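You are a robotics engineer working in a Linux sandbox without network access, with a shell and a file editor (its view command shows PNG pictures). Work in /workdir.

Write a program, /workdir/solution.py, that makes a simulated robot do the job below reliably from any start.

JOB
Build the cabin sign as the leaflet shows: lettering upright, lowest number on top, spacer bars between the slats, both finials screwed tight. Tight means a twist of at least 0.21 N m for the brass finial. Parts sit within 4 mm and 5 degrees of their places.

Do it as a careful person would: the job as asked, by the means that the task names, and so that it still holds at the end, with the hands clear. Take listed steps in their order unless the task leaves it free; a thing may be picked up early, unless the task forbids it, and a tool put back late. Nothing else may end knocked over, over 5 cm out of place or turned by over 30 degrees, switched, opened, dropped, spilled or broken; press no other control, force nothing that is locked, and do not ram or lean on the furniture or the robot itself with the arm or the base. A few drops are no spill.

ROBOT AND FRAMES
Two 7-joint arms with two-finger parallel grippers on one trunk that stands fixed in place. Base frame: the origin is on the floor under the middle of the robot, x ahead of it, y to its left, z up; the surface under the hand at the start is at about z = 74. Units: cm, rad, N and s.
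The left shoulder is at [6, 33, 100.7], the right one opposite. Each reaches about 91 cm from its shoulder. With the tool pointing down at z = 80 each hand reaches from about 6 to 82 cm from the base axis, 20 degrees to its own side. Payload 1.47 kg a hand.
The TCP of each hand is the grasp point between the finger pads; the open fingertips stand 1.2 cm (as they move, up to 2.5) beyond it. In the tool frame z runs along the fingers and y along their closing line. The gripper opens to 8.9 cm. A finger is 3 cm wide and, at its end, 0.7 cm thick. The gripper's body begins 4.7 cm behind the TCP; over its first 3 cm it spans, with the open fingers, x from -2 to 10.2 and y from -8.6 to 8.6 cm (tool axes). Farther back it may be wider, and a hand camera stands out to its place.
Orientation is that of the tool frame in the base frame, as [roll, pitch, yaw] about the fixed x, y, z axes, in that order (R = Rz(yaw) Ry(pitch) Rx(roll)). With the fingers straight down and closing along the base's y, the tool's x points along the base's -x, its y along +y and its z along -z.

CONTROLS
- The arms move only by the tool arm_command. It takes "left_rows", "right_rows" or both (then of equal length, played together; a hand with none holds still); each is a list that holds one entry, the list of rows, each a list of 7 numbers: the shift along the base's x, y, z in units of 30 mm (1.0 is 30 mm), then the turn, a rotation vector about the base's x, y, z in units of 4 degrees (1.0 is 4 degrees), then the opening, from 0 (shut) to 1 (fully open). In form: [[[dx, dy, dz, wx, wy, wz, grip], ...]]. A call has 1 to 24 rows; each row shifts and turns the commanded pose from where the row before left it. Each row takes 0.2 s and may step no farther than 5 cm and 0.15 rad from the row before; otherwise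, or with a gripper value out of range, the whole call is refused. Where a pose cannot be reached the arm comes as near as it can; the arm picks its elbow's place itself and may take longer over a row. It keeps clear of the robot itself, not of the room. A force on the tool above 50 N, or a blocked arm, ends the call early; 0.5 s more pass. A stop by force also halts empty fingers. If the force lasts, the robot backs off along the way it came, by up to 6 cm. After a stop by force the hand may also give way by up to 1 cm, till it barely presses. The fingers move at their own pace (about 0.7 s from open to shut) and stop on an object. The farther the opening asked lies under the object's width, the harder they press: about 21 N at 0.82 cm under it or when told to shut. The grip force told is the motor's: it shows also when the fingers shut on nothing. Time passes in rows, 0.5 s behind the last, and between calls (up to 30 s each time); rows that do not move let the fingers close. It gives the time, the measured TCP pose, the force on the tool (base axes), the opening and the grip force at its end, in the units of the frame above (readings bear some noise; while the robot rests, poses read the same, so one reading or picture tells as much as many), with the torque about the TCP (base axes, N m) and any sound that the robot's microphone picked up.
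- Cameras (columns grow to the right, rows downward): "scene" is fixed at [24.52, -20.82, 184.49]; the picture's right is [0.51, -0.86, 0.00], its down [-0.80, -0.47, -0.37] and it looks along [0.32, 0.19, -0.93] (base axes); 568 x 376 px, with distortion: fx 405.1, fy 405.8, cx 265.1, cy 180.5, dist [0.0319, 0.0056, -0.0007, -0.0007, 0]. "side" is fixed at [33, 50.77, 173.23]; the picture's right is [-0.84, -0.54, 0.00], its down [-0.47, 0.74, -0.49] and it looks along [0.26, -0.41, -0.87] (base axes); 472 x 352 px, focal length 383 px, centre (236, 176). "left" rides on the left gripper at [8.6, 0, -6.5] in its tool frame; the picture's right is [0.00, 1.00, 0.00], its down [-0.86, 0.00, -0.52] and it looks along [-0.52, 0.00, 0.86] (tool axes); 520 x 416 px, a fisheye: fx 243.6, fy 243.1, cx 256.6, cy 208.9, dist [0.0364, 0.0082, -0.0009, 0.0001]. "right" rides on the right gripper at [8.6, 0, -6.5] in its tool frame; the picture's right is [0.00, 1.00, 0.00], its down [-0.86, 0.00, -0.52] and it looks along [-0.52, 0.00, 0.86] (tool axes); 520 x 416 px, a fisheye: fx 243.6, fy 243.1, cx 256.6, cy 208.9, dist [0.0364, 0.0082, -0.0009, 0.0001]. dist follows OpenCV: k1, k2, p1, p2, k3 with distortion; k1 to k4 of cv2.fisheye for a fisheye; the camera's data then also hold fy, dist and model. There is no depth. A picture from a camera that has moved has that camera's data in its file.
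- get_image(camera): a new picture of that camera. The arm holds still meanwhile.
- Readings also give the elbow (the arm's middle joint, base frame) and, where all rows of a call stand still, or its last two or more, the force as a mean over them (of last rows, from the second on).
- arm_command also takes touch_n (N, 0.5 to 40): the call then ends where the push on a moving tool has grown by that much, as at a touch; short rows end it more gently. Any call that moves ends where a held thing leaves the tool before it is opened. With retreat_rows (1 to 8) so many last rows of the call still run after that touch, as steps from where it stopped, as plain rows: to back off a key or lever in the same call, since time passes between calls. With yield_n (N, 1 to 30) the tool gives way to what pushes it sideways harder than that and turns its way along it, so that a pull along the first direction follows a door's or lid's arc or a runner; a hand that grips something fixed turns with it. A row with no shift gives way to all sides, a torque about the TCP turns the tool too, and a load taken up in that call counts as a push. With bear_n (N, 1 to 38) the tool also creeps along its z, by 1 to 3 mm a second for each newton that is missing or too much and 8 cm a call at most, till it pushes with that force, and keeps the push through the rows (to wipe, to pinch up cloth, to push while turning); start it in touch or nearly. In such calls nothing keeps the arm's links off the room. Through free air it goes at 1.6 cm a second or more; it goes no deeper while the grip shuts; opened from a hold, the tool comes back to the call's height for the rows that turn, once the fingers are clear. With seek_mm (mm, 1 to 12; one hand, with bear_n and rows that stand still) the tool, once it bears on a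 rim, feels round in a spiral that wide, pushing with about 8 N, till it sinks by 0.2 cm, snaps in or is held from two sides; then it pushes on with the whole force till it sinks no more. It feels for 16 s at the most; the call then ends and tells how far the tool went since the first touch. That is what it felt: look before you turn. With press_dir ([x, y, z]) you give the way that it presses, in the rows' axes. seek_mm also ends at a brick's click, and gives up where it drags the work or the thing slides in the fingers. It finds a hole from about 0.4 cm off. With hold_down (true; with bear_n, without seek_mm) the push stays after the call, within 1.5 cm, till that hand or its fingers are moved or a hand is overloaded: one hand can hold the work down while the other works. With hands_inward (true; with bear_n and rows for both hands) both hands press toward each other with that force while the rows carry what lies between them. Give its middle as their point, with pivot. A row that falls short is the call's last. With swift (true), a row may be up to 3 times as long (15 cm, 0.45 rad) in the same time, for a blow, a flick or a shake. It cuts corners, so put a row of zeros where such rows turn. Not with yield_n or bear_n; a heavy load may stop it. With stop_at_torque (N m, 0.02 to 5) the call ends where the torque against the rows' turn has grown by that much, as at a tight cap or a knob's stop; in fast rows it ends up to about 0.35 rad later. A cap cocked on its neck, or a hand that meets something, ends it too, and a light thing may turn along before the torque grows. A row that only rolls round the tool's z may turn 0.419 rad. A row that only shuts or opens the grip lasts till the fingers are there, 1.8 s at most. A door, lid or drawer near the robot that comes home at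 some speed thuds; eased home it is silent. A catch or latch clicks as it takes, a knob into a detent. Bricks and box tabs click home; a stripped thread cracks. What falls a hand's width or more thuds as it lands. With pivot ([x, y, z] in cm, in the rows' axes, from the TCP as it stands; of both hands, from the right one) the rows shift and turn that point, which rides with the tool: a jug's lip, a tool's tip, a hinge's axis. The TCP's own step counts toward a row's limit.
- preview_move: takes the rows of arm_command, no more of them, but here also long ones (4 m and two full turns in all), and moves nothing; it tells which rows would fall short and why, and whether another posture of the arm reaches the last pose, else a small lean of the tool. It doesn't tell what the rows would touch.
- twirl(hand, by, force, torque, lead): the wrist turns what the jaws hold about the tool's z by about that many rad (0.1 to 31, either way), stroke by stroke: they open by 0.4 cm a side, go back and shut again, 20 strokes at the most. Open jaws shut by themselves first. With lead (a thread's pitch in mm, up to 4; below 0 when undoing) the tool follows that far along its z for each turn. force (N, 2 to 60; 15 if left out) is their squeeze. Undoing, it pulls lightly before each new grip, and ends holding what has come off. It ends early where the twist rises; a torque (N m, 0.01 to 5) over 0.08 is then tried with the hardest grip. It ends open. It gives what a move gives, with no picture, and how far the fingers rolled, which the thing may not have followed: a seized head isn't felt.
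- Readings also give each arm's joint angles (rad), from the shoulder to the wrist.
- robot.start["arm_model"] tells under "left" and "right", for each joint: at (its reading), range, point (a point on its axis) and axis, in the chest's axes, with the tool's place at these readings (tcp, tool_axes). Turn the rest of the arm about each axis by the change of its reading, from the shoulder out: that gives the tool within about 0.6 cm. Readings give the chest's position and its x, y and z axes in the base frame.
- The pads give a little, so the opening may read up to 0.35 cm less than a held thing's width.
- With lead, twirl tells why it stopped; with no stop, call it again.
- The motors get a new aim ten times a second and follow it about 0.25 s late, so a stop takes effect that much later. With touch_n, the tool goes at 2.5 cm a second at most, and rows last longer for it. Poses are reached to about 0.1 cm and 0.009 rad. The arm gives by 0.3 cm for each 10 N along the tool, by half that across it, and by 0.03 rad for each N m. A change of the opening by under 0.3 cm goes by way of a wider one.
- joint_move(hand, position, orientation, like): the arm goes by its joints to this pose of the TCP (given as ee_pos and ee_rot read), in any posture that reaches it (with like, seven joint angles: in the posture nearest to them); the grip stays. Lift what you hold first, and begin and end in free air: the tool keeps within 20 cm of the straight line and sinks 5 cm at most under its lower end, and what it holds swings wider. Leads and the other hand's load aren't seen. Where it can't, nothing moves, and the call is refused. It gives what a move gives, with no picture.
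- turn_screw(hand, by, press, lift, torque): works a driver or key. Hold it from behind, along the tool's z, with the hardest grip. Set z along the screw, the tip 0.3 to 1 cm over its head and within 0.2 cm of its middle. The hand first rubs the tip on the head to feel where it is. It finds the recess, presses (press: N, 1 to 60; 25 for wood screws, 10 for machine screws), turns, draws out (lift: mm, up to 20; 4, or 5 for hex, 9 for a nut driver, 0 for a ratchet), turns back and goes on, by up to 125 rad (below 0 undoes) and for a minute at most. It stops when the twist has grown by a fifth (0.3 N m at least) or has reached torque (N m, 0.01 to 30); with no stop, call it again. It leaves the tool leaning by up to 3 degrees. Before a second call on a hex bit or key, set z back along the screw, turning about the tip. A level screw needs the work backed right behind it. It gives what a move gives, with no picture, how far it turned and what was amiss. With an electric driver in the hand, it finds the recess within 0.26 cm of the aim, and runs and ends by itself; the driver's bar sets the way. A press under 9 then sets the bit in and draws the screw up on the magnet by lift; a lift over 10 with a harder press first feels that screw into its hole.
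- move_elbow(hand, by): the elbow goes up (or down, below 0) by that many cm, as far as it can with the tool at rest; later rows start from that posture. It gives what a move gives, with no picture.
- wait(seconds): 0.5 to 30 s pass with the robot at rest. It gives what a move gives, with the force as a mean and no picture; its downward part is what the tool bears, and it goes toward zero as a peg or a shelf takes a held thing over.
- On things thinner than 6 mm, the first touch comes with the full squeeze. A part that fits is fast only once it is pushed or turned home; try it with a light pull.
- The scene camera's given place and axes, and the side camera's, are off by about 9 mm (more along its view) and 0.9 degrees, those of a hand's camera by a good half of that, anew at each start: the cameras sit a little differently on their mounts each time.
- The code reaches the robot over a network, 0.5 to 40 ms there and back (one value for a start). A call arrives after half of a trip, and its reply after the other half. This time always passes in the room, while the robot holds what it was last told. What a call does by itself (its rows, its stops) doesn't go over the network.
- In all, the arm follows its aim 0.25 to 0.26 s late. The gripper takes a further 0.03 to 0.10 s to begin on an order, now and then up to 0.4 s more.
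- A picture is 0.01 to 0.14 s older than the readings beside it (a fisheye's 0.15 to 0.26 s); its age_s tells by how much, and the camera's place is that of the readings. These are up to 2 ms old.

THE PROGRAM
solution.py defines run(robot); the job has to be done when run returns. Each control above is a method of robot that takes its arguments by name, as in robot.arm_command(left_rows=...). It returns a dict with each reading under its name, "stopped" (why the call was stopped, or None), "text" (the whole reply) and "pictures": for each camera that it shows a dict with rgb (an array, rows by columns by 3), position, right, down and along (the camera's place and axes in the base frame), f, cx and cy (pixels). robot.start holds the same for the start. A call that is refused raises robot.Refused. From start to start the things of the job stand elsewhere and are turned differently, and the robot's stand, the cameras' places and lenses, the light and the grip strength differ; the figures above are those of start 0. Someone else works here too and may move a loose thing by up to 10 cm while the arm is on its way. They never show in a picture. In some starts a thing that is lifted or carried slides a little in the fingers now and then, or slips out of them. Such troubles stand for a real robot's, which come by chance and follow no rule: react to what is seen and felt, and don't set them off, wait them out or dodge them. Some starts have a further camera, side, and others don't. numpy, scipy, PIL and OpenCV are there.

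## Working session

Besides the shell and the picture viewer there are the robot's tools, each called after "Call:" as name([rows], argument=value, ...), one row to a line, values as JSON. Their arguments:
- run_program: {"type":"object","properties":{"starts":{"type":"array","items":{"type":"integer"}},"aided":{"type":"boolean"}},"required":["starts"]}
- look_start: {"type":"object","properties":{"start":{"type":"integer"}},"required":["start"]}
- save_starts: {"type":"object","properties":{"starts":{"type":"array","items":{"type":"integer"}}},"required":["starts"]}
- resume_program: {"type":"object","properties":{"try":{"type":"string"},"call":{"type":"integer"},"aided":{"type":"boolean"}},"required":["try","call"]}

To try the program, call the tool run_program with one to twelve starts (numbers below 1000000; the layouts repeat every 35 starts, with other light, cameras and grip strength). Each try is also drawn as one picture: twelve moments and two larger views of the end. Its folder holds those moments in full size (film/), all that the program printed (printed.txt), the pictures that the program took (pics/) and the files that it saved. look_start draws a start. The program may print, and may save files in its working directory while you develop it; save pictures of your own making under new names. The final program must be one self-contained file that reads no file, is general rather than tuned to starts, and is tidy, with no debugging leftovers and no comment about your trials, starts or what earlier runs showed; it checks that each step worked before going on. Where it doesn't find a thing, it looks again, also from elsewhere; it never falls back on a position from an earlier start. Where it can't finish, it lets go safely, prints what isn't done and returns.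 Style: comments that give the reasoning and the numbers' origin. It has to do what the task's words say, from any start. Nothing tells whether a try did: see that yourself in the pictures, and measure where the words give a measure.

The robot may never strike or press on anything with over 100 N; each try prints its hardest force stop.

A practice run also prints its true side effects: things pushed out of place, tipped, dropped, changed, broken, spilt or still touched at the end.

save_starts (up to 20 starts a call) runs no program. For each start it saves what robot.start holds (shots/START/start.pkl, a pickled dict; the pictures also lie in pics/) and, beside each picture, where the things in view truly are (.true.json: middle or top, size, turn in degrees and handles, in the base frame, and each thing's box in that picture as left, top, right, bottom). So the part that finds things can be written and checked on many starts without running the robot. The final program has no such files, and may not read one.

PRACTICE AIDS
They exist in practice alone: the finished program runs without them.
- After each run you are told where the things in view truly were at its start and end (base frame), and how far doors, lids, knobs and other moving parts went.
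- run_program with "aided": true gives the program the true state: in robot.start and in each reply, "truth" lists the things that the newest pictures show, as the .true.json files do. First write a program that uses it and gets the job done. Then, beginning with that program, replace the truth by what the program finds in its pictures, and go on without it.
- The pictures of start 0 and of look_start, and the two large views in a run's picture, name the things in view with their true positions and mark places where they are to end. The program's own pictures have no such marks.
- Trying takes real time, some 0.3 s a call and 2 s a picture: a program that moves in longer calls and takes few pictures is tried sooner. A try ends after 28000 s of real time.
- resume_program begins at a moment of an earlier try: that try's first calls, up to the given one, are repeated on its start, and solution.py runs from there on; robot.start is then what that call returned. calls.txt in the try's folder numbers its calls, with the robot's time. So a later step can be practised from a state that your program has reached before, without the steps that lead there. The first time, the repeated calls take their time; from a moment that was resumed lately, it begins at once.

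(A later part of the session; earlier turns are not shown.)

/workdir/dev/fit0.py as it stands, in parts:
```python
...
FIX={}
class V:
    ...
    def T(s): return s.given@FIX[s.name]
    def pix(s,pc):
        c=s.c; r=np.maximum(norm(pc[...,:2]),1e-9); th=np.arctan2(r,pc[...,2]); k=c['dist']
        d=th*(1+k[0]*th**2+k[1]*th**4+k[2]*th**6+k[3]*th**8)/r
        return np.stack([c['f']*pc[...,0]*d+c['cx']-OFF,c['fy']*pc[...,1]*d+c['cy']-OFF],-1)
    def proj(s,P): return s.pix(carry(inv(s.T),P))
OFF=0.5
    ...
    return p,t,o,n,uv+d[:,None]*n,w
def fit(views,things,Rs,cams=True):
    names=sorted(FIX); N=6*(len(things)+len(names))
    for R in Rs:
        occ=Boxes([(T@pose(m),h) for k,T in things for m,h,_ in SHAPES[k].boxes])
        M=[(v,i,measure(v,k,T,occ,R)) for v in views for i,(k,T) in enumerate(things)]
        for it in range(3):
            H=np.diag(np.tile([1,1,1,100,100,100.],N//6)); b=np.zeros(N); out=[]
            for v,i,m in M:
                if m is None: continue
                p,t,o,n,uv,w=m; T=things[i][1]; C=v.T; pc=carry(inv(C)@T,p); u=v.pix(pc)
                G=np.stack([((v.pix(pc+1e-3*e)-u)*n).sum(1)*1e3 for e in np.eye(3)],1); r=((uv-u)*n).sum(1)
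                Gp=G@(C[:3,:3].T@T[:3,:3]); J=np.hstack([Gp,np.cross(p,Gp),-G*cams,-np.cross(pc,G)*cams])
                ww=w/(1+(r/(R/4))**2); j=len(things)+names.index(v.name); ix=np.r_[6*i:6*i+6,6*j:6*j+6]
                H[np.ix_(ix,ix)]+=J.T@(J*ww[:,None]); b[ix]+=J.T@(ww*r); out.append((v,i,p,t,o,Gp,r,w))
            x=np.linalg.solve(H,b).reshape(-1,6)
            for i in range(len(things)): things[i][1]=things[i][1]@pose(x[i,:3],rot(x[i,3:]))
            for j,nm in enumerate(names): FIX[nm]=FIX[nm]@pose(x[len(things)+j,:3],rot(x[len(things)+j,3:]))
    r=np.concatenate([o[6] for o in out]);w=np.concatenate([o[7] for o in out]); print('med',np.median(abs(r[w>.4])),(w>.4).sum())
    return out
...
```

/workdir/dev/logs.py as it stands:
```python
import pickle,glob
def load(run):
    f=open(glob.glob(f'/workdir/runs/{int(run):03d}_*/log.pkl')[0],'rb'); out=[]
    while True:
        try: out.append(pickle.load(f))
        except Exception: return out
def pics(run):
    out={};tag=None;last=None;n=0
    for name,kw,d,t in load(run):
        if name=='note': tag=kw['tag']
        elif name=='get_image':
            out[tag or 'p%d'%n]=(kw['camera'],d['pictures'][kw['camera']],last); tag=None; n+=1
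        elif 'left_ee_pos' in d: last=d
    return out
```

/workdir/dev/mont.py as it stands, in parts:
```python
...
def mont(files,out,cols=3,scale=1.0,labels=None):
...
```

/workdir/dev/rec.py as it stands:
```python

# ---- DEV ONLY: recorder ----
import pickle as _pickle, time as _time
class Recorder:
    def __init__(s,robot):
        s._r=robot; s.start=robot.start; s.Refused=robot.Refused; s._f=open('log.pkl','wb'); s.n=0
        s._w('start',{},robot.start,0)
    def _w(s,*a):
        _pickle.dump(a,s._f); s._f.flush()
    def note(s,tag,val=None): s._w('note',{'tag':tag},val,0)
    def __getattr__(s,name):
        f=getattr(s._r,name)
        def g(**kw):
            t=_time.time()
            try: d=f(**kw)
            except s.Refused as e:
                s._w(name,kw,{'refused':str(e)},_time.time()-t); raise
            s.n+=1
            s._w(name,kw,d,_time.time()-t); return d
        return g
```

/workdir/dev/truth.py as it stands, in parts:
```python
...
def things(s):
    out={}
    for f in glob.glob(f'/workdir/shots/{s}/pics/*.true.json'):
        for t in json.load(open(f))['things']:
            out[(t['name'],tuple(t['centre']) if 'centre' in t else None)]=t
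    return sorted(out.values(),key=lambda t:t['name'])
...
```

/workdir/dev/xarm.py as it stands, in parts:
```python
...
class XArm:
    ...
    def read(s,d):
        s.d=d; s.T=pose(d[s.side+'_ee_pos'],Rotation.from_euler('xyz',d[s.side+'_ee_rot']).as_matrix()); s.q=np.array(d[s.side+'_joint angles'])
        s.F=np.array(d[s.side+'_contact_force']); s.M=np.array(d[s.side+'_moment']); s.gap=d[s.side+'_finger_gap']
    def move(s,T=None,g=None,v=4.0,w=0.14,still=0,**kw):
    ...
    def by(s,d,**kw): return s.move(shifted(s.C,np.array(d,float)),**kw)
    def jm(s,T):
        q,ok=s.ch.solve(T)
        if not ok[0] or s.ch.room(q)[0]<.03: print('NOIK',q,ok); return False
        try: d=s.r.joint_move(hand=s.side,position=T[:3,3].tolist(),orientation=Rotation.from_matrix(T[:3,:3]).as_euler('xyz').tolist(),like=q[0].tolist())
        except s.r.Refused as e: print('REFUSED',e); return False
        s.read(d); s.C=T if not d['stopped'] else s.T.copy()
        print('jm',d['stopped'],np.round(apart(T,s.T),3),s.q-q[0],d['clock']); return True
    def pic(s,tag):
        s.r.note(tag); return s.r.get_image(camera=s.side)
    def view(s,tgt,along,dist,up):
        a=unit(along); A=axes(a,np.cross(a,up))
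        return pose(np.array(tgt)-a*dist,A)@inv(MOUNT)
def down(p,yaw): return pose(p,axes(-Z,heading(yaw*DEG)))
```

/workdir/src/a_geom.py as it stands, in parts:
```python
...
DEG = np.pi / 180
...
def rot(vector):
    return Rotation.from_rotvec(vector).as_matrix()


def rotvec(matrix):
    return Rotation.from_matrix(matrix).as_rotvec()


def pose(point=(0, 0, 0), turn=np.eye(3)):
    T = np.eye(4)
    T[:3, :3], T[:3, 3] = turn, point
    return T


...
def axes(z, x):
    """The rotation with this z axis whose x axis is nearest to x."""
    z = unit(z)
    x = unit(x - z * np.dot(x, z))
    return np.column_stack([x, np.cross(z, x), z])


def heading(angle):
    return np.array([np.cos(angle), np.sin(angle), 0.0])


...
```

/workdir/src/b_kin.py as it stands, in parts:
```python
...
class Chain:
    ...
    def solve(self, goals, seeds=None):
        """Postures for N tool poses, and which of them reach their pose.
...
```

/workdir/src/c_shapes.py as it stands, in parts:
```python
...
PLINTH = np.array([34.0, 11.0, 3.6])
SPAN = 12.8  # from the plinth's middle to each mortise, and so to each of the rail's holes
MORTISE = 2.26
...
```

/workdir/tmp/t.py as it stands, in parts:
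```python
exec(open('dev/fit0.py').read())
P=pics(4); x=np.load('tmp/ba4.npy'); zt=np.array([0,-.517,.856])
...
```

View /workdir/tmp/a.png

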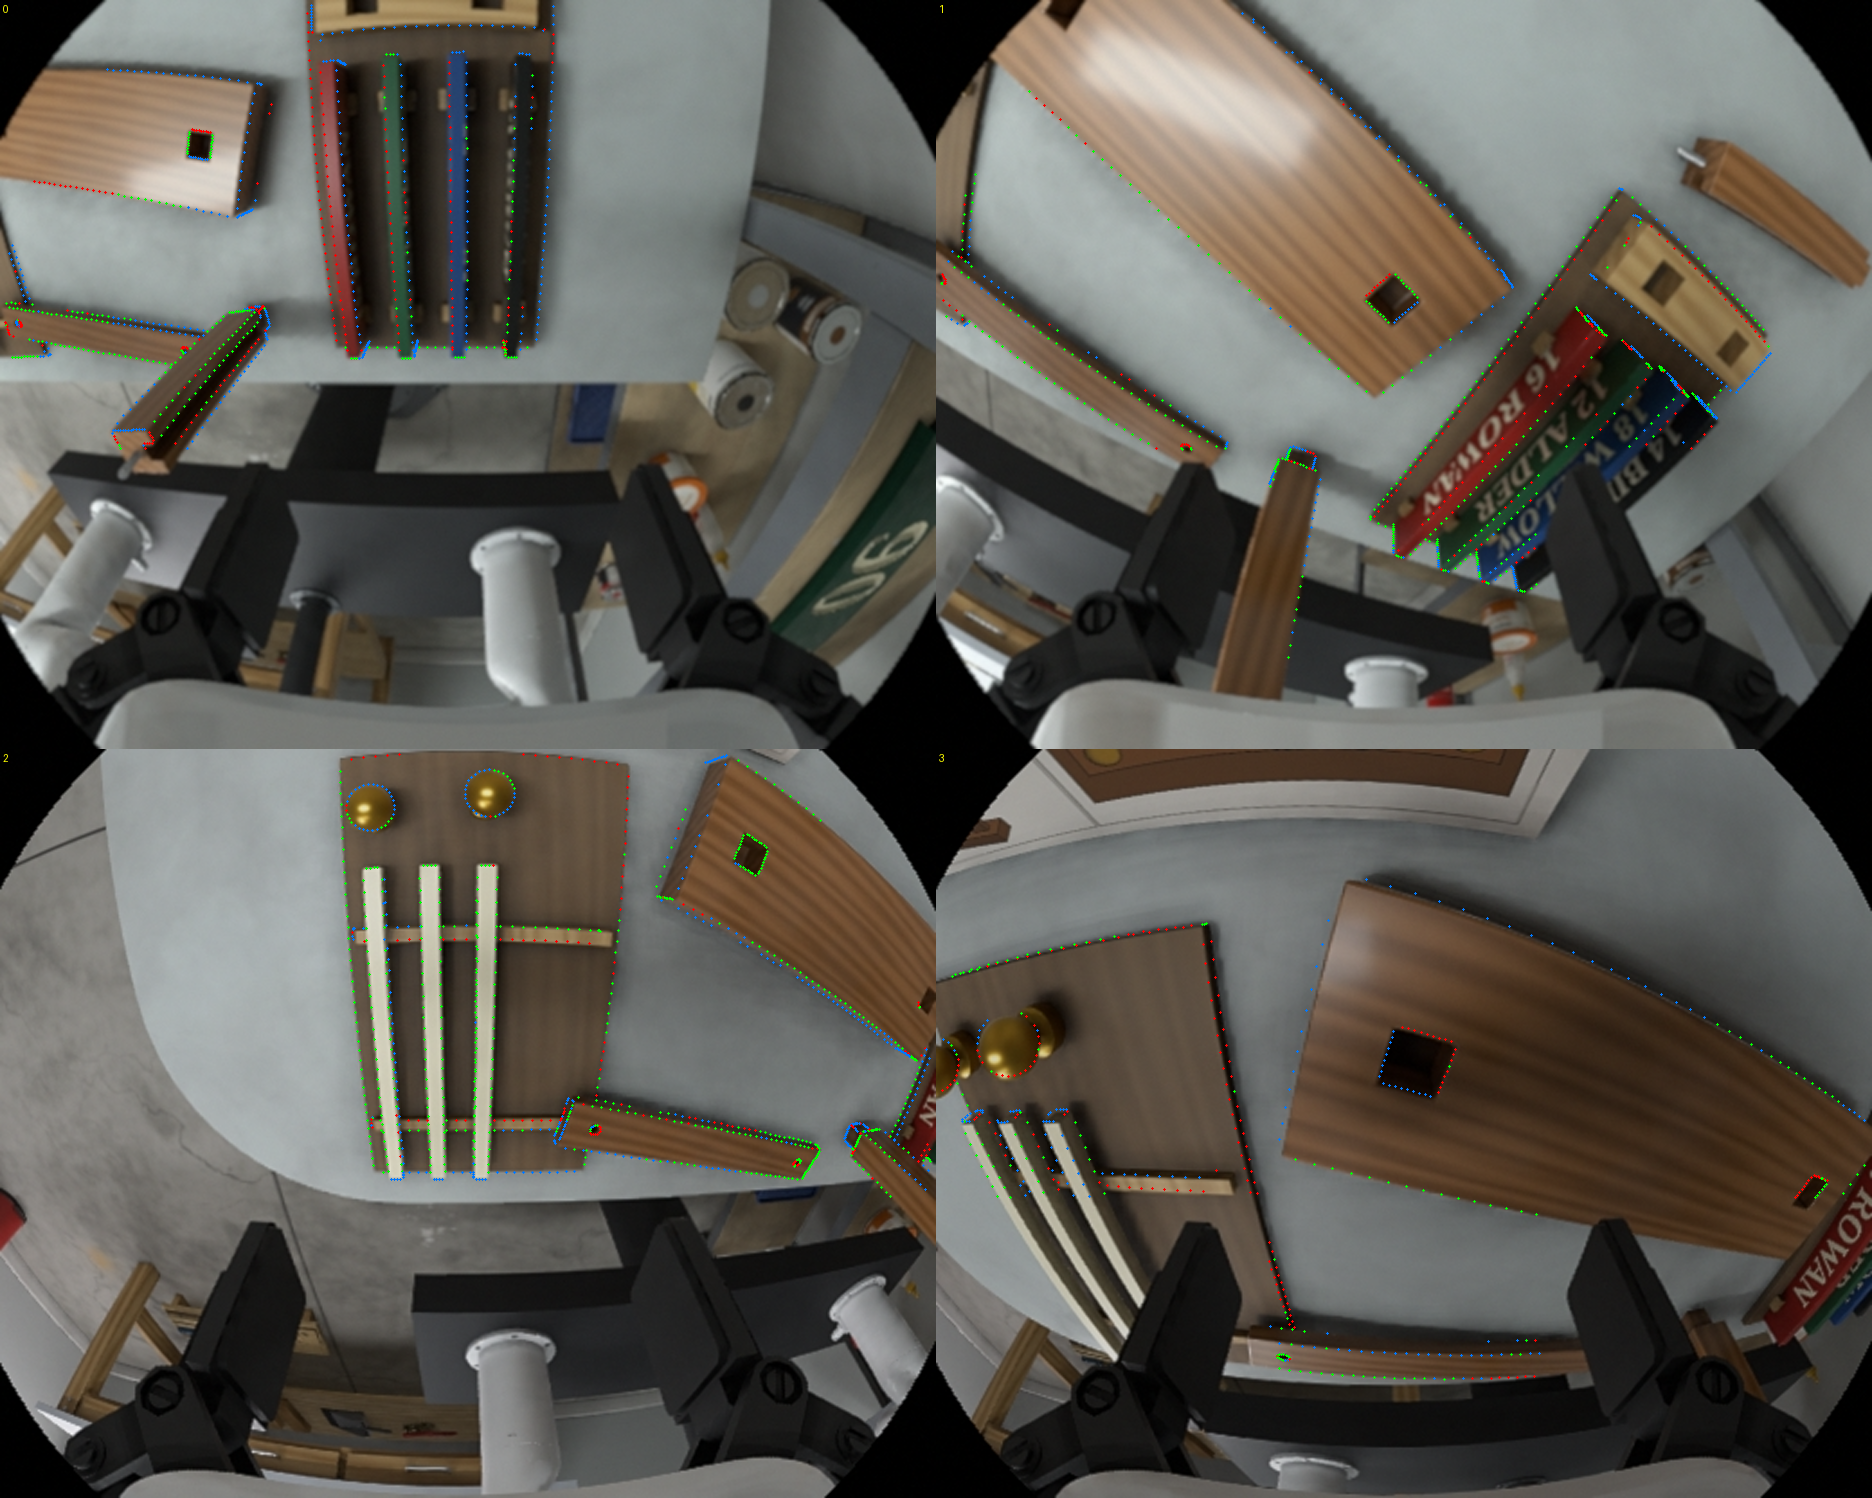

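```bash
cd /workdir; python3 - <<'E'
s=open('dev/fit0.py').read()
s=s.replace("FIX={}","FIX={}; LENS={'left':np.zeros(6),'right':np.zeros(6)}; REST={'plinth':75.8,'slat board':74.4,'spacer board':74.4}")
s=s.replace("        return np.stack([c['f']*pc[...,0]*d+c['cx']-OFF,c['fy']*pc[...,1]*d+c['cy']-OFF],-1)","        L=LENS[s.name.split('_')[0]]+dl; d=d*(1+L[4]*th**2+L[5]*th**4)\n        return np.stack([c['f']*(1+L[0])*pc[...,0]*d+c['cx']-OFF+L[2]*243,c['fy']*(1+L[1])*pc[...,1]*d+c['cy']-OFF+L[3]*243],-1)").replace("def pix(s,pc):","def pix(s,pc,dl=0):")
s=s.replace("def fit(views,things,Rs,cams=True):","def fit(views,things,Rs,cams=True,lens=0):").replace("N=6*(len(things)+len(names))","N=6*(len(things)+len(names)+2)")
s=s.replace("-np.cross(pc,G)*cams])","-np.cross(pc,G)*cams,np.stack([((v.pix(pc,1e-4*e)-u)*n).sum(1)*1e4 for e in np.eye(6)],1)*lens]); l=N//6-2+v.name.startswith('right')").replace("ix=np.r_[6*i:6*i+6,6*j:6*j+6]","ix=np.r_[6*i:6*i+6,6*j:6*j+6,6*l:6*l+6]")
s=s.replace("            x=np.linalg.solve(H,b).reshape(-1,6)","            for i,(k,T) in enumerate(things):\n                if k in REST: H[6*i+2,6*i+2]+=1e4; b[6*i+2]+=1e4*(REST[k]-T[2,3])\n            x=np.linalg.solve(H,b).reshape(-1,6); LENS['left']+=x[-2]; LENS['right']+=x[-1]")
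open('dev/fit0.py','w').write(s)
E
sed -i 's/^SPAN = 12.8 /SPAN = 12.9 /' src/c_shapes.py
cat > tmp/t2.py <<'E'
exec(open('dev/fit0.py').read())
P=pics(4); F,things=pickle.load(open('tmp/fit4.pkl','rb')); FIX.update(F)
views=[V(s,c) for s,c,d in P.values()]
def show():
    for k,T in things[:5]: print(k,T[:3,3],Rotation.from_matrix(T[:3,:3]).as_euler('xyz',degrees=True))
    for k,T in FIX.items(): print(k,T[:3,3],rotvec(T[:3,:3])/DEG)
    print(LENS)
np.set_printoptions(precision=4)
fit(views,things,[3,3,2,2,2]); show()
fit(views,things,[3,3,3,2,2,2],lens=1); show()
np.set_printoptions(precision=2)
for k,v in zip(P,views): FIX[v.name+'_'+k]=FIX[v.name].copy(); v.name+='_'+k
fit(views,things,[3,3,2,2,2],lens=0); show()
E
python3 tmp/t2.py
```

```text
med 0.4950624813574792 19432
plinth [63.5     8.1514 75.7999] [-0.501  -0.0854 73.0267]
post [42.6703 -4.8714 85.4438] [ -0.0783  -0.0702 -85.493 ]
rail [42.3636 16.628  75.5118] [   1.4448    3.2672 -101.8877]
slat board [ 56.0236 -22.6342  74.4031] [0.2316 0.1177 0.0833]
spacer board [55.7176 38.3001 74.397 ] [-0.4627 -0.1168 -0.0145]
left [-0.1299 -0.0273  0.5046] [-0.2636  0.2801  0.0841]
right [ 0.3001  0.0152 -0.0394] [-0.2918 -0.2096 -0.1086]
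{'left': array([0., 0., 0., 0., 0., 0.]), 'right': array([0., 0., 0., 0., 0., 0.])}
med 0.48956324413777247 19619
plinth [63.5016  8.154  75.8018] [-0.2461  0.0728 73.016 ]
post [42.6737 -4.8671 85.4846] [ -0.0271  -0.1218 -85.1193]
rail [42.3766 16.6197 75.5155] [   1.4647    3.1232 -101.8741]
slat board [ 56.0271 -22.6674  74.4035] [ 0.3462  0.2779 -0.0658]
spacer board [55.7679 38.2868 74.3948] [-0.1762 -0.0258 -0.1284]
left [-0.1221  0.002   0.6948] [-0.3547 -0.0564  0.1376]
right [ 0.2683 -0.0185 -0.3812] [-0.2352 -0.8862 -0.0684]
{'left': array([-0.0038, -0.0045, -0.0054,  0.0033, -0.0034,  0.0019]), 'right': array([ 0.0083,  0.0086, -0.0127, -0.0025,  0.0014, -0.0016])}
med 0.2988459197506798 19495
plinth [63.72  8.19 75.8 ] [-1.13 -0.36 73.16]
post [42.68 -4.91 85.24] [  0.81  -0.06 -85.63]
rail [42.53 16.65 75.25] [   2.27    3.43 -101.92]
slat board [ 56.25 -22.72  74.4 ] [-0.48 -0.92  0.08]
spacer board [55.93 38.44 74.4 ] [ 0.07 -1.08 -0.11]
left [-0.12  0.    0.69] [-0.35 -0.06  0.14]
right [ 0.27 -0.02 -0.38] [-0.24 -0.89 -0.07]
right_r0 [ 0.57  0.09 -0.29] [ 0.47 -0.91 -0.21]
right_r1 [ 0.41 -0.31 -0.39] [-0.37 -1.48 -0.39]
right_r2 [ 0.32 -0.52 -0.34] [-0.66 -0.93 -0.46]
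right_r3 [ 0.6  -0.23 -0.19] [-0.22 -1.47 -0.68]
right_r4 [ 0.27 -0.51 -0.36] [-1.13 -1.01 -0.14]
right_r5 [ 0.34  0.15 -0.24] [ 0.53 -0.87 -0.31]
right_r6 [-0.07 -0.19 -0.29] [-0.26 -0.06  0.13]
right_r7 [-0.09 -0.18 -0.23] [-0.39 -0.13  0.35]
right_r8 [ 0.19  0.26 -0.41] [ 0.45 -0.87 -0.22]
right_r9 [ 0.35 -0.06 -0.45] [ 0.44 -0.93 -0.14]
right_r10 [ 0.19 -0.21 -0.27] [-0.19 -1.17 -0.31]
right_r11 [ 0.19 -0.15 -0.38] [-0.01 -0.14 -0.15]
right_r12 [ 0.25  0.17 -0.46] [ 0.56 -0.58  0.08]
right_r13 [ 0.49  0.07 -0.52] [ 0.4  -1.   -0.16]
right_r14 [-0.09  0.46 -0.64] [1.4  0.06 0.29]
right_r15 [-0.03 -0.18 -0.35] [-0.4  -1.08 -0.62]
right_r16 [ 0.36 -0.39 -0.33] [-0.43 -1.38 -0.52]
right_r17 [ 0.49  0.18 -0.36] [ 0.63 -0.83 -0.39]
left_l0 [-0.18  0.11  0.63] [ 0.1  -0.22  0.03]
left_l1 [-0.2  -0.13  0.53] [-0.56  0.66  0.48]
left_l2 [-0.01  0.04  0.59] [-0.68  0.38  0.52]
left_l3 [-0.16  0.03  0.71] [0.16 0.58 0.59]
left_l4 [-0.29 -0.09  0.65] [ 0.39 -0.05  0.13]
left_l5 [-0.22  0.05  0.7 ] [-0.4  -0.4  -0.49]
left_l6 [-0.26 -0.01  0.39] [ 0.32 -0.13  0.09]
left_l7 [-0.31  0.08  0.48] [-0.13  1.14  0.64]
left_l8 [-0.14  0.25  0.62] [ 0.38 -0.21  0.05]
{'left': array([-0.  , -0.  , -0.01,  0.  , -0.  ,  0.  ]), 'right': array([ 0.01,  0.01, -0.01, -0.  ,  0.  , -0.  ])}
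```

```bash
cd /workdir; python3 - <<'E'
s=open('dev/fit0.py').read()
s=s.replace("cams=True,lens=0):","cams=True,lens=0,free=1):").replace("J=np.hstack([Gp,np.cross(p,Gp),","J=np.hstack([Gp*free,np.cross(p,Gp)*free,")
open('dev/fit0.py','w').write(s)
E
cat > tmp/t2.py <<'E'
exec(open('dev/fit0.py').read())
P=pics(4); F,things=pickle.load(open('tmp/fit4.pkl','rb')); FIX.update(F)
views=[V(s,c) for s,c,d in P.values()]
fit(views,things,[3,3,2,2])
yp=lambda p,y:pose(p,rot(Z*y*DEG))
things=[['plinth',yp([63.4,8.1,75.8],73)],['post',yp([42.5,-4.9,85.4],-86)],['slat board',yp([55.8,-22.7,74.4],0)],['spacer board',yp([55.8,38.3,74.4],0)]]
things+=[[k,yp([52.3,y,76.6],0)] for k,y in(('black',-29.6),('blue',-25),('green',-20.4),('red',-15.8))]+[['spacer',yp([52.3,y,76.2],0)] for y in(45.5,41.9,38.3)]
np.set_printoptions(precision=2)
for k,v in zip(P,views): FIX[v.name+'_'+k]=FIX[v.name].copy(); v.name+='_'+k
fit(views,things,[5,4,3,3,2,2,2],free=0)
for k,v in zip(P,views): print(k,v.given[:3,3].round(),'cam',FIX[v.name][:3,3],rotvec(FIX[v.name][:3,:3])/DEG,'base',v.T[:3,3]-v.given[:3,3],rotvec(v.T[:3,:3]@v.given[:3,:3].T)/DEG)
for s in('left','right'):
    vs=[v for v in views if v.name.startswith(s)]
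    A=np.vstack([np.hstack([v.given[:3,:3],np.eye(3)]) for v in vs])
    for b in(np.concatenate([v.T[:3,3]-v.given[:3,3] for v in vs]),np.concatenate([rotvec(v.T[:3,:3]@v.given[:3,:3].T)/DEG for v in vs])):
        x=np.linalg.lstsq(A,b,rcond=.02)[0]; print(s,x,(b-A@x).reshape(-1,3).std(0))
E
python3 tmp/t2.py
```

```text
med 0.49764027713616954 19459
med 0.32868297123302337 16638
r0 [ 59. -25. 111.] cam [ 0.45  0.02 -0.06] [-0.46 -0.09  0.02] base [ 0.01 -0.45  0.06] [ 0.07  0.46 -0.07]
r1 [ 45. -34. 106.] cam [ 0.49  0.04 -0.15] [-0.16 -0.3   0.18] base [-0.49 -0.04  0.15] [ 0.16 -0.16 -0.31]
r2 [ 36. -27. 111.] cam [ 0.31 -0.12 -0.11] [-0.17  0.21 -0.11] base [-0.35  0.02  0.03] [0.2  0.02 0.2 ]
r3 [ 42. -18. 108.] cam [0.52 0.02 0.01] [-0.11 -0.2  -0.12] base [-0.52  0.02  0.01] [ 0.11 -0.23  0.  ]
r4 [ 32.  -7. 107.] cam [ 0.39 -0.16 -0.14] [-0.39 -0.51  0.12] base [-0.27  0.35  0.04] [-0.29 -0.45 -0.37]
r5 [ 52.  -5. 108.] cam [ 0.36  0.02 -0.04] [-0.58 -0.25  0.01] base [ 0.   -0.36  0.04] [ 0.21  0.58 -0.14]
r6 [ 42.   6. 108.] cam [ 0.12  0.01 -0.19] [-0.29 -0.17 -0.15] base [0.12 0.08 0.17] [-0.29  0.23  0.04]
r7 [ 42.  11. 108.] cam [ 0.15 -0.03 -0.1 ] [-0.48 -0.27  0.14] base [0.16 0.08 0.07] [-0.48  0.16 -0.26]
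r8 [ 67.  -6. 108.] cam [0.24 0.11 0.06] [-0.46 -0.2   0.01] base [-0.13 -0.24  0.01] [ 0.17  0.46 -0.11]
r9 [67. -6. 90.] cam [ 0.52 -0.07 -0.15] [-0.91 -0.71 -0.03] base [ 0.14 -0.52  0.09] [ 0.62  0.91 -0.34]
r10 [ 64. -15.  90.] cam [ 0.44 -0.09 -0.09] [-0.56 -0.33  0.13] base [-0.32 -0.33  0.03] [ 0.6   0.1  -0.28]
r11 [64.  4. 90.] cam [ 0.24  0.06 -0.13] [-0.2  -0.49 -0.43] base [ 0.21 -0.1   0.14] [0.15 0.66 0.11]
r12 [ 68.   0. 101.] cam [ 0.34  0.11 -0.  ] [-0.35 -0.36  0.03] base [ 0.09 -0.34  0.06] [ 0.08  0.45 -0.21]
r13 [ 69. -20. 106.] cam [0.4  0.09 0.02] [-0.45 -0.22  0.04] base [-0.08 -0.4   0.03] [ 0.17  0.45 -0.15]
r14 [ 75. -22.  93.] cam [-0.04  0.48 -0.13] [0.46 0.61 0.31] base [-0.35  0.04  0.36] [-0.68 -0.46  0.05]
r15 [ 55. -33.  97.] cam [ 0.17 -0.06 -0.18] [-0.43  0.1  -0.08] base [-0.17 -0.14  0.12] [0.43 0.05 0.12]
r16 [ 40. -32.  98.] cam [ 0.45  0.01 -0.31] [-0.16 -0.01  0.1 ] base [-0.45 -0.16  0.27] [ 0.16  0.04 -0.09]
r17 [ 54. -35. 112.] cam [ 0.38  0.23 -0.17] [-0.26 -0.1  -0.08] base [-0.11 -0.38  0.26] [0.13 0.26 0.02]
l0 [ 64.  40. 106.] cam [-0.08 -0.15  0.5 ] [-0.5   0.17  0.13] base [-0.13  0.08 -0.51] [-0.21  0.5  -0.03]
l1 [68. 51. 94.] cam [-0.18 -0.08  0.56] [-0.35  0.29  0.08] base [-0.19 -0.23 -0.52] [-0.35 -0.29  0.08]
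l2 [58. 44. 92.] cam [-0.02  0.18  0.67] [0.31 0.17 0.25] base [ 0.42 -0.27 -0.48] [ 0.39  0.13 -0.13]
l3 [48. 39. 94.] cam [-0.06  0.08  0.57] [0.   0.15 0.25] base [-0.06 -0.37 -0.44] [ 0.   -0.26 -0.14]
l4 [55. 30. 89.] cam [-0.23 -0.17  0.42] [-0.49  0.6   0.34] base [-0.07  0.23 -0.45] [-0.69  0.49  0.02]
l5 [ 50.  16. 101.] cam [-0.2  -0.03  0.47] [-0.22  0.27 -0.  ] base [ 0.21  0.22 -0.41] [0.22 0.23 0.14]
l6 [74. 21. 92.] cam [-0.12 -0.    0.47] [-0.15  0.2   0.28] base [-0.24  0.12 -0.4 ] [-0.32  0.15 -0.13]
l7 [64. 31. 90.] cam [-0.11  0.17  0.35] [-0.02 -0.36 -0.42] base [-0.11 -0.33 -0.21] [-0.02  0.52  0.17]
l8 [ 59.  35. 111.] cam [-0.04  0.02  0.36] [-0.14  0.13  0.22] base [-0.2   0.04 -0.3 ] [-0.22  0.14 -0.12]
left [-0.16  0.13  0.32  0.1  -0.03 -0.21] [0.09 0.06 0.1 ]
left [-0.09  0.23  0.15 -0.01  0.22 -0.01] [0.19 0.27 0.12]
right [ 0.3  -0.03 -0.08 -0.12 -0.03  0.05] [0.11 0.12 0.1 ]
right [-0.29 -0.18 -0.05 -0.03  0.1  -0.05] [0.26 0.27 0.17]
```

```bash
cd /workdir; cat >> dev/xarm.py <<'E'
import builtins
_out=None
def print(*a):
    global _out
    if _out is None: _out=open('out.txt','w')
    builtins.print(*a,file=_out,flush=True)
def truth(robot,name):
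    d=robot.get_image(camera='scene')
    return [(np.array(t['centre']),t['yaw'],t['tilt']) for t in d['truth'] if name in t['name']]
E
cat > tmp/x.py <<'E'
def run(robot):
    robot=Recorder(robot)
    L=XArm(robot,'left');R=XArm(robot,'right')
    L.jm(down([50,30,105],0)); L.pic('a0'); L.pic('a1'); robot.wait(seconds=.5); L.pic('a2'); robot.wait(seconds=2); L.pic('a3')
    L.by([8,5,-8]); L.pic('b0'); robot.wait(seconds=1); L.pic('b1')
    R.by([0,0,6]); R.jm(down([48,-18,112],0))
    # look at the right hand with the left
    for k,(yaw,g) in enumerate([(0,1),(90,1),(90,.2),(0,0),(90,0)]):
        R.move(down([50,-2,112],yaw),g=g,still=4)
        if k==0: L.jm(L.view([52,-2,118],[0,-1,-.45],22,Z))
        L.pic('hand%d'%k)
    L.jm(L.view([50,-2,111],[0,-1,-.35],17,Z)); R.move(down([50,-2,112],0)); L.pic('hand5')
    L.jm(down([50,35,105],0))
    # touch the table
    R.jm(down([52,-40,100],0)); R.move(down([52,-40,78],0)); R.by([0,0,-3],touch_n=3,v=.3); print('touch R',R.T[:3,3],R.F,R.gap); R.move(still=3); print(R.T[:3,3],R.d['right_mean force']); R.pic('touchR'); R.by([0,0,28])
    L.move(down([50,56,100],0),g=0); L.move(down([50,56,78],0)); L.by([0,0,-3],touch_n=3,v=.3); print('touch L',L.T[:3,3],L.F,L.gap); L.move(still=3); print(L.T[:3,3],L.d['left_mean force']); L.pic('touchL'); L.by([0,0,15])
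    c=np.array([63.4,8.1,0]); h=c+12.9*heading(73*DEG)
    for yaw in (73,28):
        L.move(down(h+90*Z,yaw+(90 if yaw==28 else 0))); L.by([0,0,-9]); L.by([0,0,-3],touch_n=4,v=.3); print('hole',yaw,L.T[:3,3],L.F); 
        if yaw==73: L.by([0,0,5])
    L.by([-6,0,0],v=.5,bear_n=6); print('drag',L.T[:3,3],L.F,L.M,truth(robot,'plinth'))
    L.by([0,0,5])
    c,yaw,_=truth(robot,'plinth')[0]
    L.move(down([c[0],c[1],81],100)); L.by([0,0,-3],touch_n=4,v=.3)
    L.by([-4,0,0],v=.5,bear_n=15); print('press drag',L.T[:3,3],L.F,L.M,truth(robot,'plinth'))
    L.move(pose(L.T[:3,3],rot(Z*.2)@L.T[:3,:3]),w=.03,bear_n=15); print('press turn',L.T[:3,3],L.F,L.M,truth(robot,'plinth'))
    L.by([0,0,25],g=1); L.jm(down([50,40,105],0))
    # post
    c,yaw,_=truth(robot,'plinth')[0]; h=c*[1,1,0]-12.9*heading(yaw*DEG)
    R.move(g=.7); R.jm(down([42.5,-4.9,103],-86)); R.by([0,0,-9.5]); R.move(g=0); print('grip',R.gap,R.d['right_grasp_force'],R.F,R.M)
    R.by([0,0,6],still=4); print(R.d['right_mean force']); R.pic('held')
    R.move(down([50,-5,99.5],0)); R.move(down(h+98*Z,yaw)); print(truth(robot,'post'))
    L.jm(L.view(h+82*Z,[.3,-1,-.8],24,Z)); L.pic('pre'); R.pic('preR')
    R.by([0,0,-1.5],touch_n=3,v=.2); print(R.T[:3,3],R.F,R.M)
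    d=R.move(bear_n=12,seek_mm=4,still=3); print(d['text']); L.pic('in')
    R.C=R.T.copy(); d=R.move(bear_n=30,still=8); print(R.T[:3,3],R.F,R.M,d['stopped'],truth(robot,'post'),truth(robot,'plinth'))
    R.C=R.T.copy(); R.by([0,0,1],v=.2,still=3); print('pull',R.T[:3,3],R.F,R.M); R.by([0,0,-1.5],touch_n=5,v=.2)
    R.move(g=.7); R.by([0,0,8]); L.pic('done'); R.pic('doneR'); print(truth(robot,'post'),truth(robot,'plinth'))
E
cat src/a_geom.py src/b_kin.py dev/rec.py dev/xarm.py tmp/x.py > solution.py
```

```text
(no output)
```

Call:
run_program(starts=[6], aided=true)

```text
start 6: the program ran to its end; ended at 133 s after 85 calls; force stops 0; side effects: none; picture: runs/005_start6/film.png
truly, at the start (base frame, cm): sign plinth middle [63.4, 8.1, 75.8], turned 73.0 degrees; grooved post middle [42.5, -4.9, 85.3], turned -86.0 degrees; grooved post middle [79.3, -25.0, 75.7], turned -165.0 degrees; blue name slat middle [52.3, -25.0, 76.6], turned -180.0 degrees; spacer bar middle [52.3, 45.5, 76.2], turned -180.0 degrees; red name slat middle [52.3, -15.8, 76.6], turned -180.0 degrees; spacer bar middle [52.3, 41.9, 76.2], turned -180.0 degrees; black name slat middle [52.3, -29.6, 76.6], turned -180.0 degrees; spacer bar middle [52.3, 38.3, 76.2], turned -180.0 degrees; green name slat middle [52.3, -20.4, 76.6], turned -180.0 degrees; top rail middle [42.3, 16.6, 75.5], turned -102.0 degrees; brass finial middle [68.1, 45.4, 76.9], turned 73.0 degrees; brass finial middle [68.8, 38.3, 76.9], turned 90.0 degrees; slat board middle [55.8, -22.7, 75.5], turned -90.0 degrees; spacer board middle [55.8, 38.3, 74.8], turned -90.0 degrees
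truly, at the end (base frame, cm): sign plinth middle [63.4, 8.1, 75.8], turned 73.0 degrees; grooved post middle [59.6, -4.3, 86.7], turned 74.0 degrees; grooved post middle [79.3, -25.0, 75.7], turned -165.0 degrees; blue name slat middle [52.3, -25.0, 76.6], turned -180.0 degrees; spacer bar middle [52.3, 45.5, 76.2], turned -180.0 degrees; red name slat middle [52.3, -15.8, 76.6], turned -180.0 degrees; spacer bar middle [52.3, 41.9, 76.2], turned -180.0 degrees; black name slat middle [52.3, -29.6, 76.6], turned -180.0 degrees; spacer bar middle [52.3, 38.3, 76.2], turned -180.0 degrees; green name slat middle [52.3, -20.4, 76.6], turned -180.0 degrees; top rail middle [42.3, 16.6, 75.5], turned -102.0 degrees; brass finial middle [68.1, 45.4, 76.9], turned 73.0 degrees; brass finial middle [68.8, 38.3, 76.9], turned 90.0 degrees; spacer board middle [55.8, 38.3, 74.8], turned -90.0 degrees; slat board middle [55.8, -22.7, 75.5], turned -90.0 degrees; cabin sign leaflet middle [86.6, 36.2, 87.3], turned -94.0 degrees
```

```bash
cd /workdir; cut -c1-330 runs/005*/out.txt | grep -v '^left_\|^chest\|elbow'; cat > tmp/t.py <<'E'
exec(open('dev/fit0.py').read())
P=pics(5)
g=lambda k:cv2.cvtColor(P[k][1]['rgb'],cv2.COLOR_RGB2GRAY).astype(np.float32)[20:240,100:420]
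for a,b in(('a0','a3'),('a1','a3'),('a2','a3'),('b0','b1')):
    print(a,b,cv2.findTransformECC(g(a),g(b),np.eye(2,3,dtype=np.float32),cv2.MOTION_EUCLIDEAN)[1].ravel(),P[a][1]['position']-P[b][1]['position'],np.std(g(a)-g(b)))
ks=['hand%d'%k for k in range(6)]+['pre','preR','done']
mont([Image.fromarray(P[k][1]['rgb']) for k in ks],'tmp/a.png',3,1.1,ks)
E
python3 tmp/t.py
```

```text
jm None [0.052 0.006] [ 0.024 -0.005 -0.024  0.006 -0.    -0.004  0.002] 3.3
jm None [0.07  0.004] [-0.061 -0.003  0.056  0.001  0.009 -0.002 -0.008] 14.6
jm None [0.026 0.002] [-0.054 -0.002  0.054  0.003  0.001 -0.003 -0.002] 19.9
NOIK [[ 0.086  0.644  0.     1.84  -1.377 -1.682  0.659]] [ True]
jm None [0.062 0.004] [-0.002  0.002  0.    -0.003 -0.     0.005 -0.004] 39.2
jm None [0.073 0.006] [ 0.128 -0.001 -0.126  0.001 -0.005 -0.005 -0.001] 40.8
STOP stopped in row 7 (right hand): the force on the tool changed by as much as was asked; the commanded pose now lies on the row's line, as far along as the tool got [ 51.96 -40.01  76.45] [-0.3  0.4 -0.2]
touch R [ 51.96 -40.01  76.45] [-0.3  0.4 -0.2] 0.0
[ 51.96 -40.01  76.45] [-0.05, 0.1, 0.24]
STOP stopped in row 7 (left hand): the force on the tool changed by as much as was asked; the commanded pose now lies on the row's line, as far along as the tool got [50.07 56.02 76.45] [0.7 0.7 0.7]
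touch L [50.07 56.02 76.45] [0.7 0.7 0.7] 0.01
[49.99 55.97 76.45] [0.03, -0.22, -0.03]
STOP stopped in row 6 (left hand): the force on the tool changed by as much as was asked; the commanded pose now lies on the row's line, as far along as the tool got [67.16 20.32 80.03] [ 0.1 -0.7  0.6]
hole 73 [67.16 20.32 80.03] [ 0.1 -0.7  0.6]
STOP stopped in row 6 (left hand): the force on the tool changed by as much as was asked; the commanded pose now lies on the row's line, as far along as the tool got [67.07 20.56 80.04] [ 0.  -0.9  0.9]
hole 28 [67.07 20.56 80.04] [ 0.  -0.9  0.9]
drag [61.46 20.57 80.02] [2.8 0.6 5.6] [-0.04 -0.05 -0.01] [(array([63.4,  8.1, 75.8]), 73.0, 0)]
SHORT (np.float64(0.5636488268416796), np.float64(0.0012898543857050916)) [ 0.473  0.464 -0.284  1.806  0.159  0.895  2.18 ]
STOP stopped in row 6 (left hand): the force on the tool changed by as much as was asked; the commanded pose now lies on the row's line, as far along as the tool got [63.51  8.15 80.05] [-0.8 -0.3  1.1]
SHORT (np.float64(1.0612257064357256), np.float64(0.03357917347809165)) [ 0.585  0.618 -0.18   1.695  0.129  0.812  2.096]
press drag [60.57  8.1  80.04] [ 9.4 -0.6 16.1] [ 0.23 -0.13 -0.1 ] [(array([63.4,  8.1, 75.8]), 73.0, 0)]
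press turn [60.39  8.17 80.05] [ 6.   1.  15.4] [ 0.15 -0.06 -0.08] [(array([63.4,  8.1, 75.8]), 73.0, 0)]
SHORT (np.float64(1.9113869310006386), np.float64(0.03060754637130062)) [ 0.623  0.414 -0.253  1.314  0.098  1.428  2.323]
jm None [0.059 0.003] [ 0.03   0.001 -0.026  0.001 -0.005  0.002  0.003] 86.7
jm None [0.046 0.003] [-0.084  0.001  0.086  0.     0.003  0.001 -0.003] 91.3
grip 3.42 19.5 [0.6 0.2 0.4] [ 0.   -0.01  0.02]
[-0.04, 0.18, -1.17]
[(array([59.5, -4.4, 89.8]), 73.0, 0), (array([ 79.3, -25. ,  75.7]), -165.0, 90)]
jm None [0.076 0.002] [-0.023  0.001  0.024  0.    -0.004 -0.011 -0.004] 104.8
[59.58 -4.22 96.42] [ 1.   0.6 -1.5] [-0.01 -0.09 -0.04]
SHORT (np.float64(1.8911642954127494), np.float64(0.028942555368743135)) [ 0.386  0.489  0.141  1.449 -0.073  1.201 -0.764]
clock: 125.0
right_ee_pos: [59.63, -4.17, 94.61]
right_ee_rot: [3.135, -0.004, 1.302]
right_contact_force: [0.7, -0.9, 6.7]
right_mean force: [-0.19, 0.14, 5.94]
right_moment: [-0.03, 0.02, -0.09]
right_finger_gap: 3.42
right_grasp_force: 19.4
right_joint angles: [0.386, 0.489, 0.141, 1.449, -0.073, 1.201, -0.764]
right joints allow a turn about the tool's z of: [4.014, -2.443]
the right tool went since the first touch: [-0.02, 0.01, -0.26]
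SHORT (np.float64(1.2912784362793293), np.float64(0.01850699066592155)) [ 0.387  0.501  0.141  1.47  -0.073  1.164 -0.747]
[59.67 -3.94 93.34] [-4.6 -4.7 28.1] [-0.08  0.48  0.01] None [(array([59.6, -4.2, 86.7]), 74.0, 1), (array([ 79.3, -25. ,  75.7]), -165.0, 90)] [(array([63.4,  8.1, 75.8]), 73.0, 0)]
SHORT (np.float64(1.0002499687578101), np.float64(0.0)) [ 0.384  0.497  0.143  1.473 -0.073  1.161 -0.747]
pull [59.66 -3.96 93.34] [-2.3 -0.9 16.1] [0.01 0.09 0.01]
STOP stopped in row 4 (right hand): the force on the tool changed by as much as was asked; the commanded pose now lies on the row's line, as far along as the tool got [59.64 -3.94 93.35] [-0.8 -1.3  2.3]
[(array([59.6, -4.3, 86.7]), 74.0, 0), (array([ 79.3, -25. ,  75.7]), -165.0, 90)] [(array([63.4,  8.1, 75.8]), 73.0, 0)]
a0 a3 [ 1.     0.004 -0.366 -0.004  1.     0.764] [0.05 0.04 0.02] 4.2676544
a1 a3 [ 1.     0.004 -0.364 -0.004  1.     0.76 ] [0.05 0.04 0.01] 3.7061245
a2 a3 [ 1.     0.    -0.01  -0.     1.     0.014] [-0.01  0.    0.  ] 1.3745382
b0 b1 [ 1.    -0.002  1.325  0.002  1.     0.337] [0.06 0.08 0.06] 12.2113
```

View /workdir/tmp/a.png

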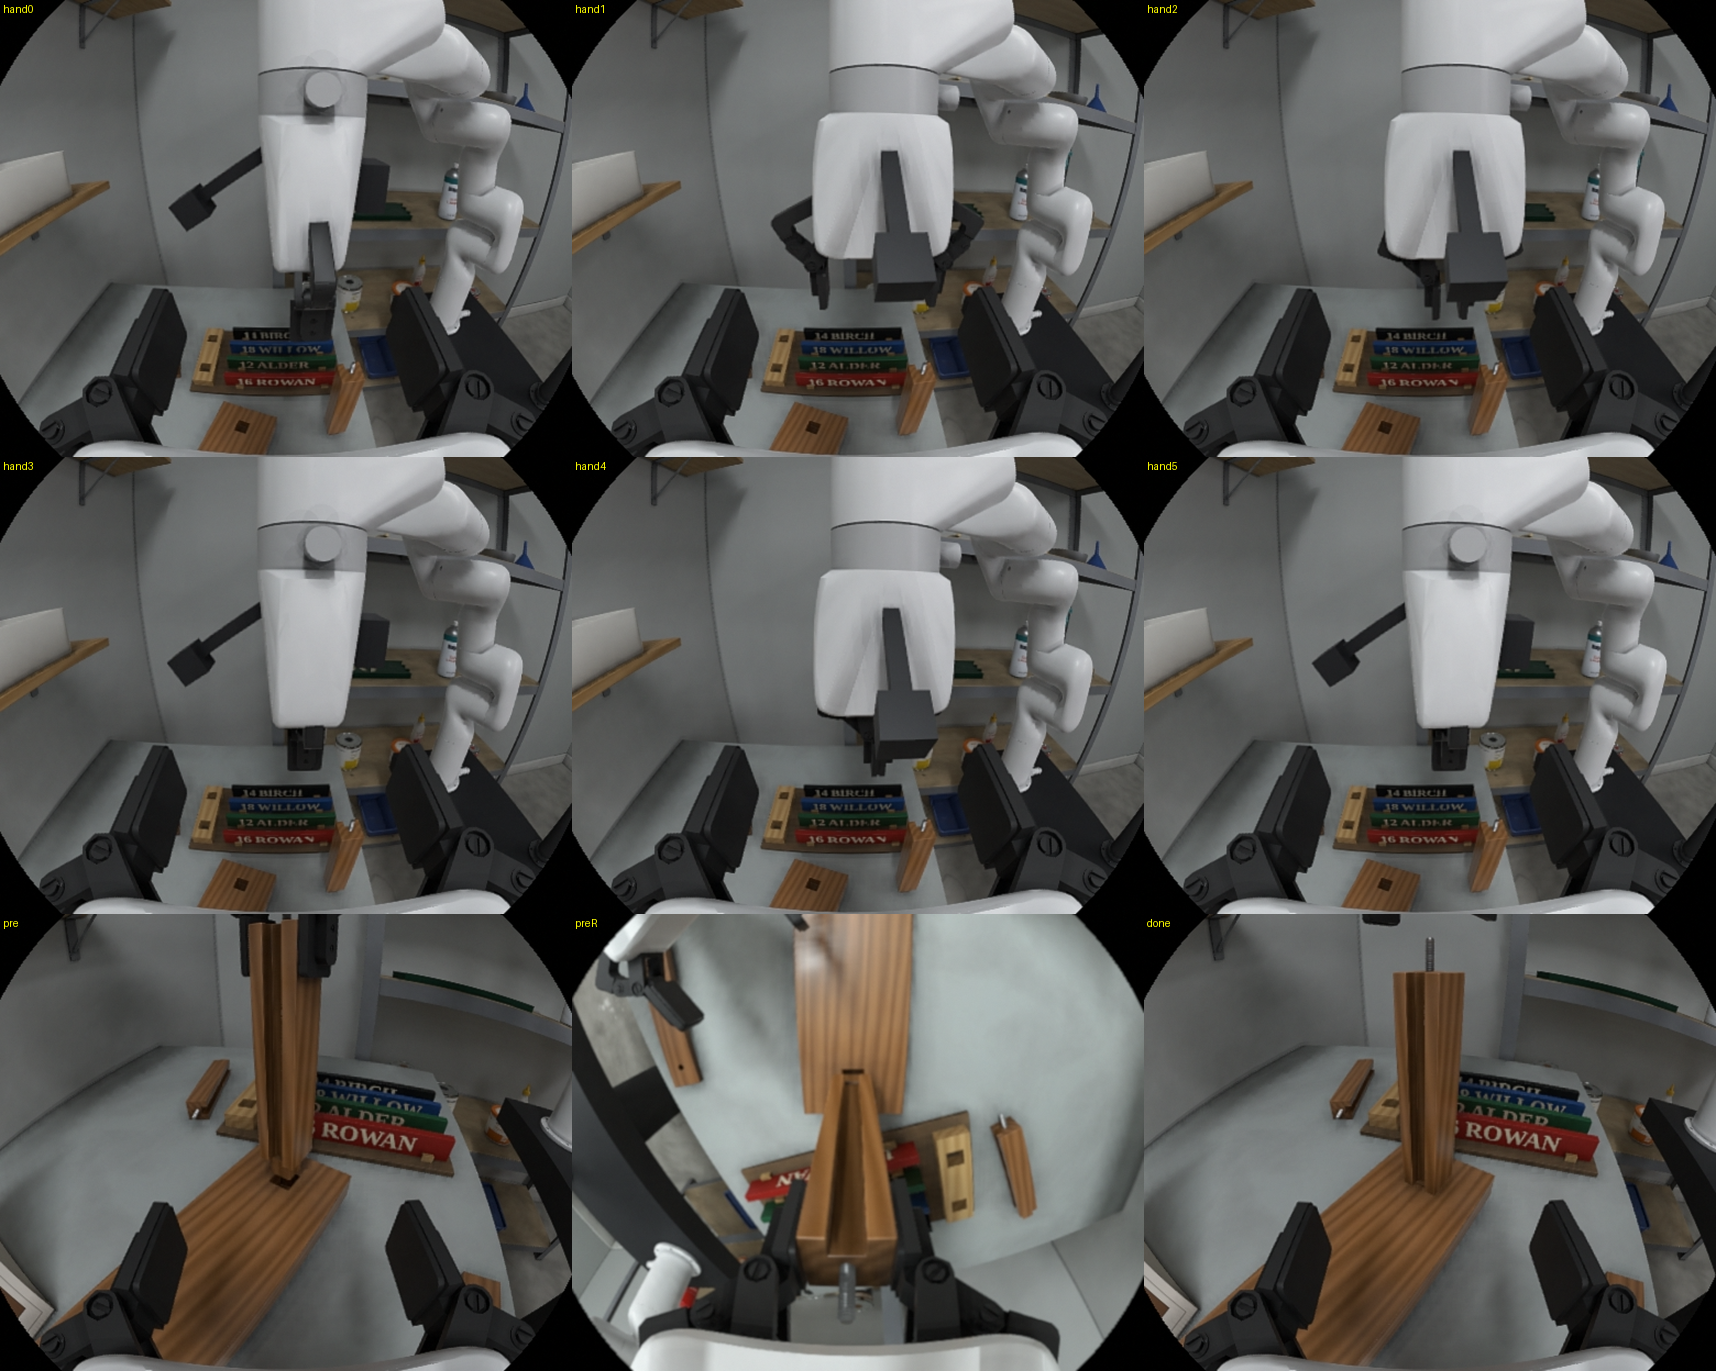

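```bash
cd /workdir; sed -i 's/        s.r.note(tag); return s.r.get_image(camera=s.side)/        s.read(s.r.wait(seconds=.5)); s.r.note(tag); return s.r.get_image(camera=s.side)/' dev/xarm.py
sed -i "s/        print('jm',d\['stopped'\].*/        if d['stopped']: print('jm',d['stopped'])\n        return True/" dev/xarm.py
cat > tmp/x.py <<'E'
def run(robot):
    robot=Recorder(robot)
    L=XArm(robot,'left');R=XArm(robot,'right')
    R.by([0,0,6]); R.jm(down([45,-30,108],0))
    L.jm(down([50,30,105],0))
    c=np.array([63.4,8.1,0]); a=heading(73*DEG); n=heading(-17*DEG)
    p=c+12*a+8.5*n
    L.move(down(p+95*Z,0),g=0); L.move(down(p+78*Z,73))
    for k in range(7):
        L.by(-.6*n,v=.3,touch_n=25); print('push',L.T[:3,3],L.F,L.M)
    print(truth(robot,'plinth'))
    L.by(n); L.by([0,0,8])
    c,yaw,_=truth(robot,'plinth')[0]; a=heading(yaw*DEG); n=heading((yaw-90)*DEG); h=c*[1,1,0]+12.9*a
    # a corner of the shut fingers in the mortise
    Rm=axes(-Z*np.cos(.6)+n*np.sin(.6),Z); corner=Rm@[-1.5,0,2.45]
    L.move(pose(h+82*Z-corner,Rm)); L.by([0,0,-3.5]); L.by([0,0,-3],touch_n=4,v=.3); print('corner',L.T[:3,3]+corner)
    L.by([0,0,-.2])
    for k in range(5):
        L.by(-.8*n,v=.3,touch_n=25); print('drag',L.T[:3,3]+corner,L.F,L.M)
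    print(truth(robot,'plinth'))
    for k in range(3):
        L.by(.8*a,v=.3,touch_n=25); print('drag',L.T[:3,3]+corner,L.F,L.M)
    print(truth(robot,'plinth'))
    L.by([0,0,20],g=1)
    k=0
    for A,vs in((L,[([60,38,76],[0,0,-1],30,X),([60,38,76],[0,.7,-1],25,Z),([60,38,76],[0,-.7,-1],25,Z),([68,40,77],[0.3,-1,-.6],17,Z),([68,40,77],[0.1,1,-.6],17,Z),([60,15,76],[-.3,-.7,-1],28,X),([85,36,87],[1,-.2,-.5],38,Z),([100,0,110],[1,-.5,-.2],52,Z),([60,-70,100],[0,-1,-.2],95,Z),([50,80,90],[.3,1,-.3],40,Z),([55,38,76],[-.5,0,-1],38,X)]),
                (R,[([60,-22,76],[0,0,-1],32,X),([60,-22,76],[0,.7,-1],25,Z),([68,-22,76],[.4,0,-1],22,X),([79,-25,76],[.7,0,-1],20,X),([60,-5,76],[.2,.7,-1],32,Z),([42,-5,85],[0,1,-.5],24,Z),([100,-20,110],[1,0,-.2],50,Z),([60,-80,100],[.2,-1,-.3],45,Z),([55,-28,76],[-.5,0,-1],38,X)])):
        for v in vs:
            if A.jm(A.view(*v)): A.pic('v%d'%k)
            k+=1
E
cat src/a_geom.py src/b_kin.py dev/rec.py dev/xarm.py tmp/x.py > solution.py
```

```text
(no output)
```

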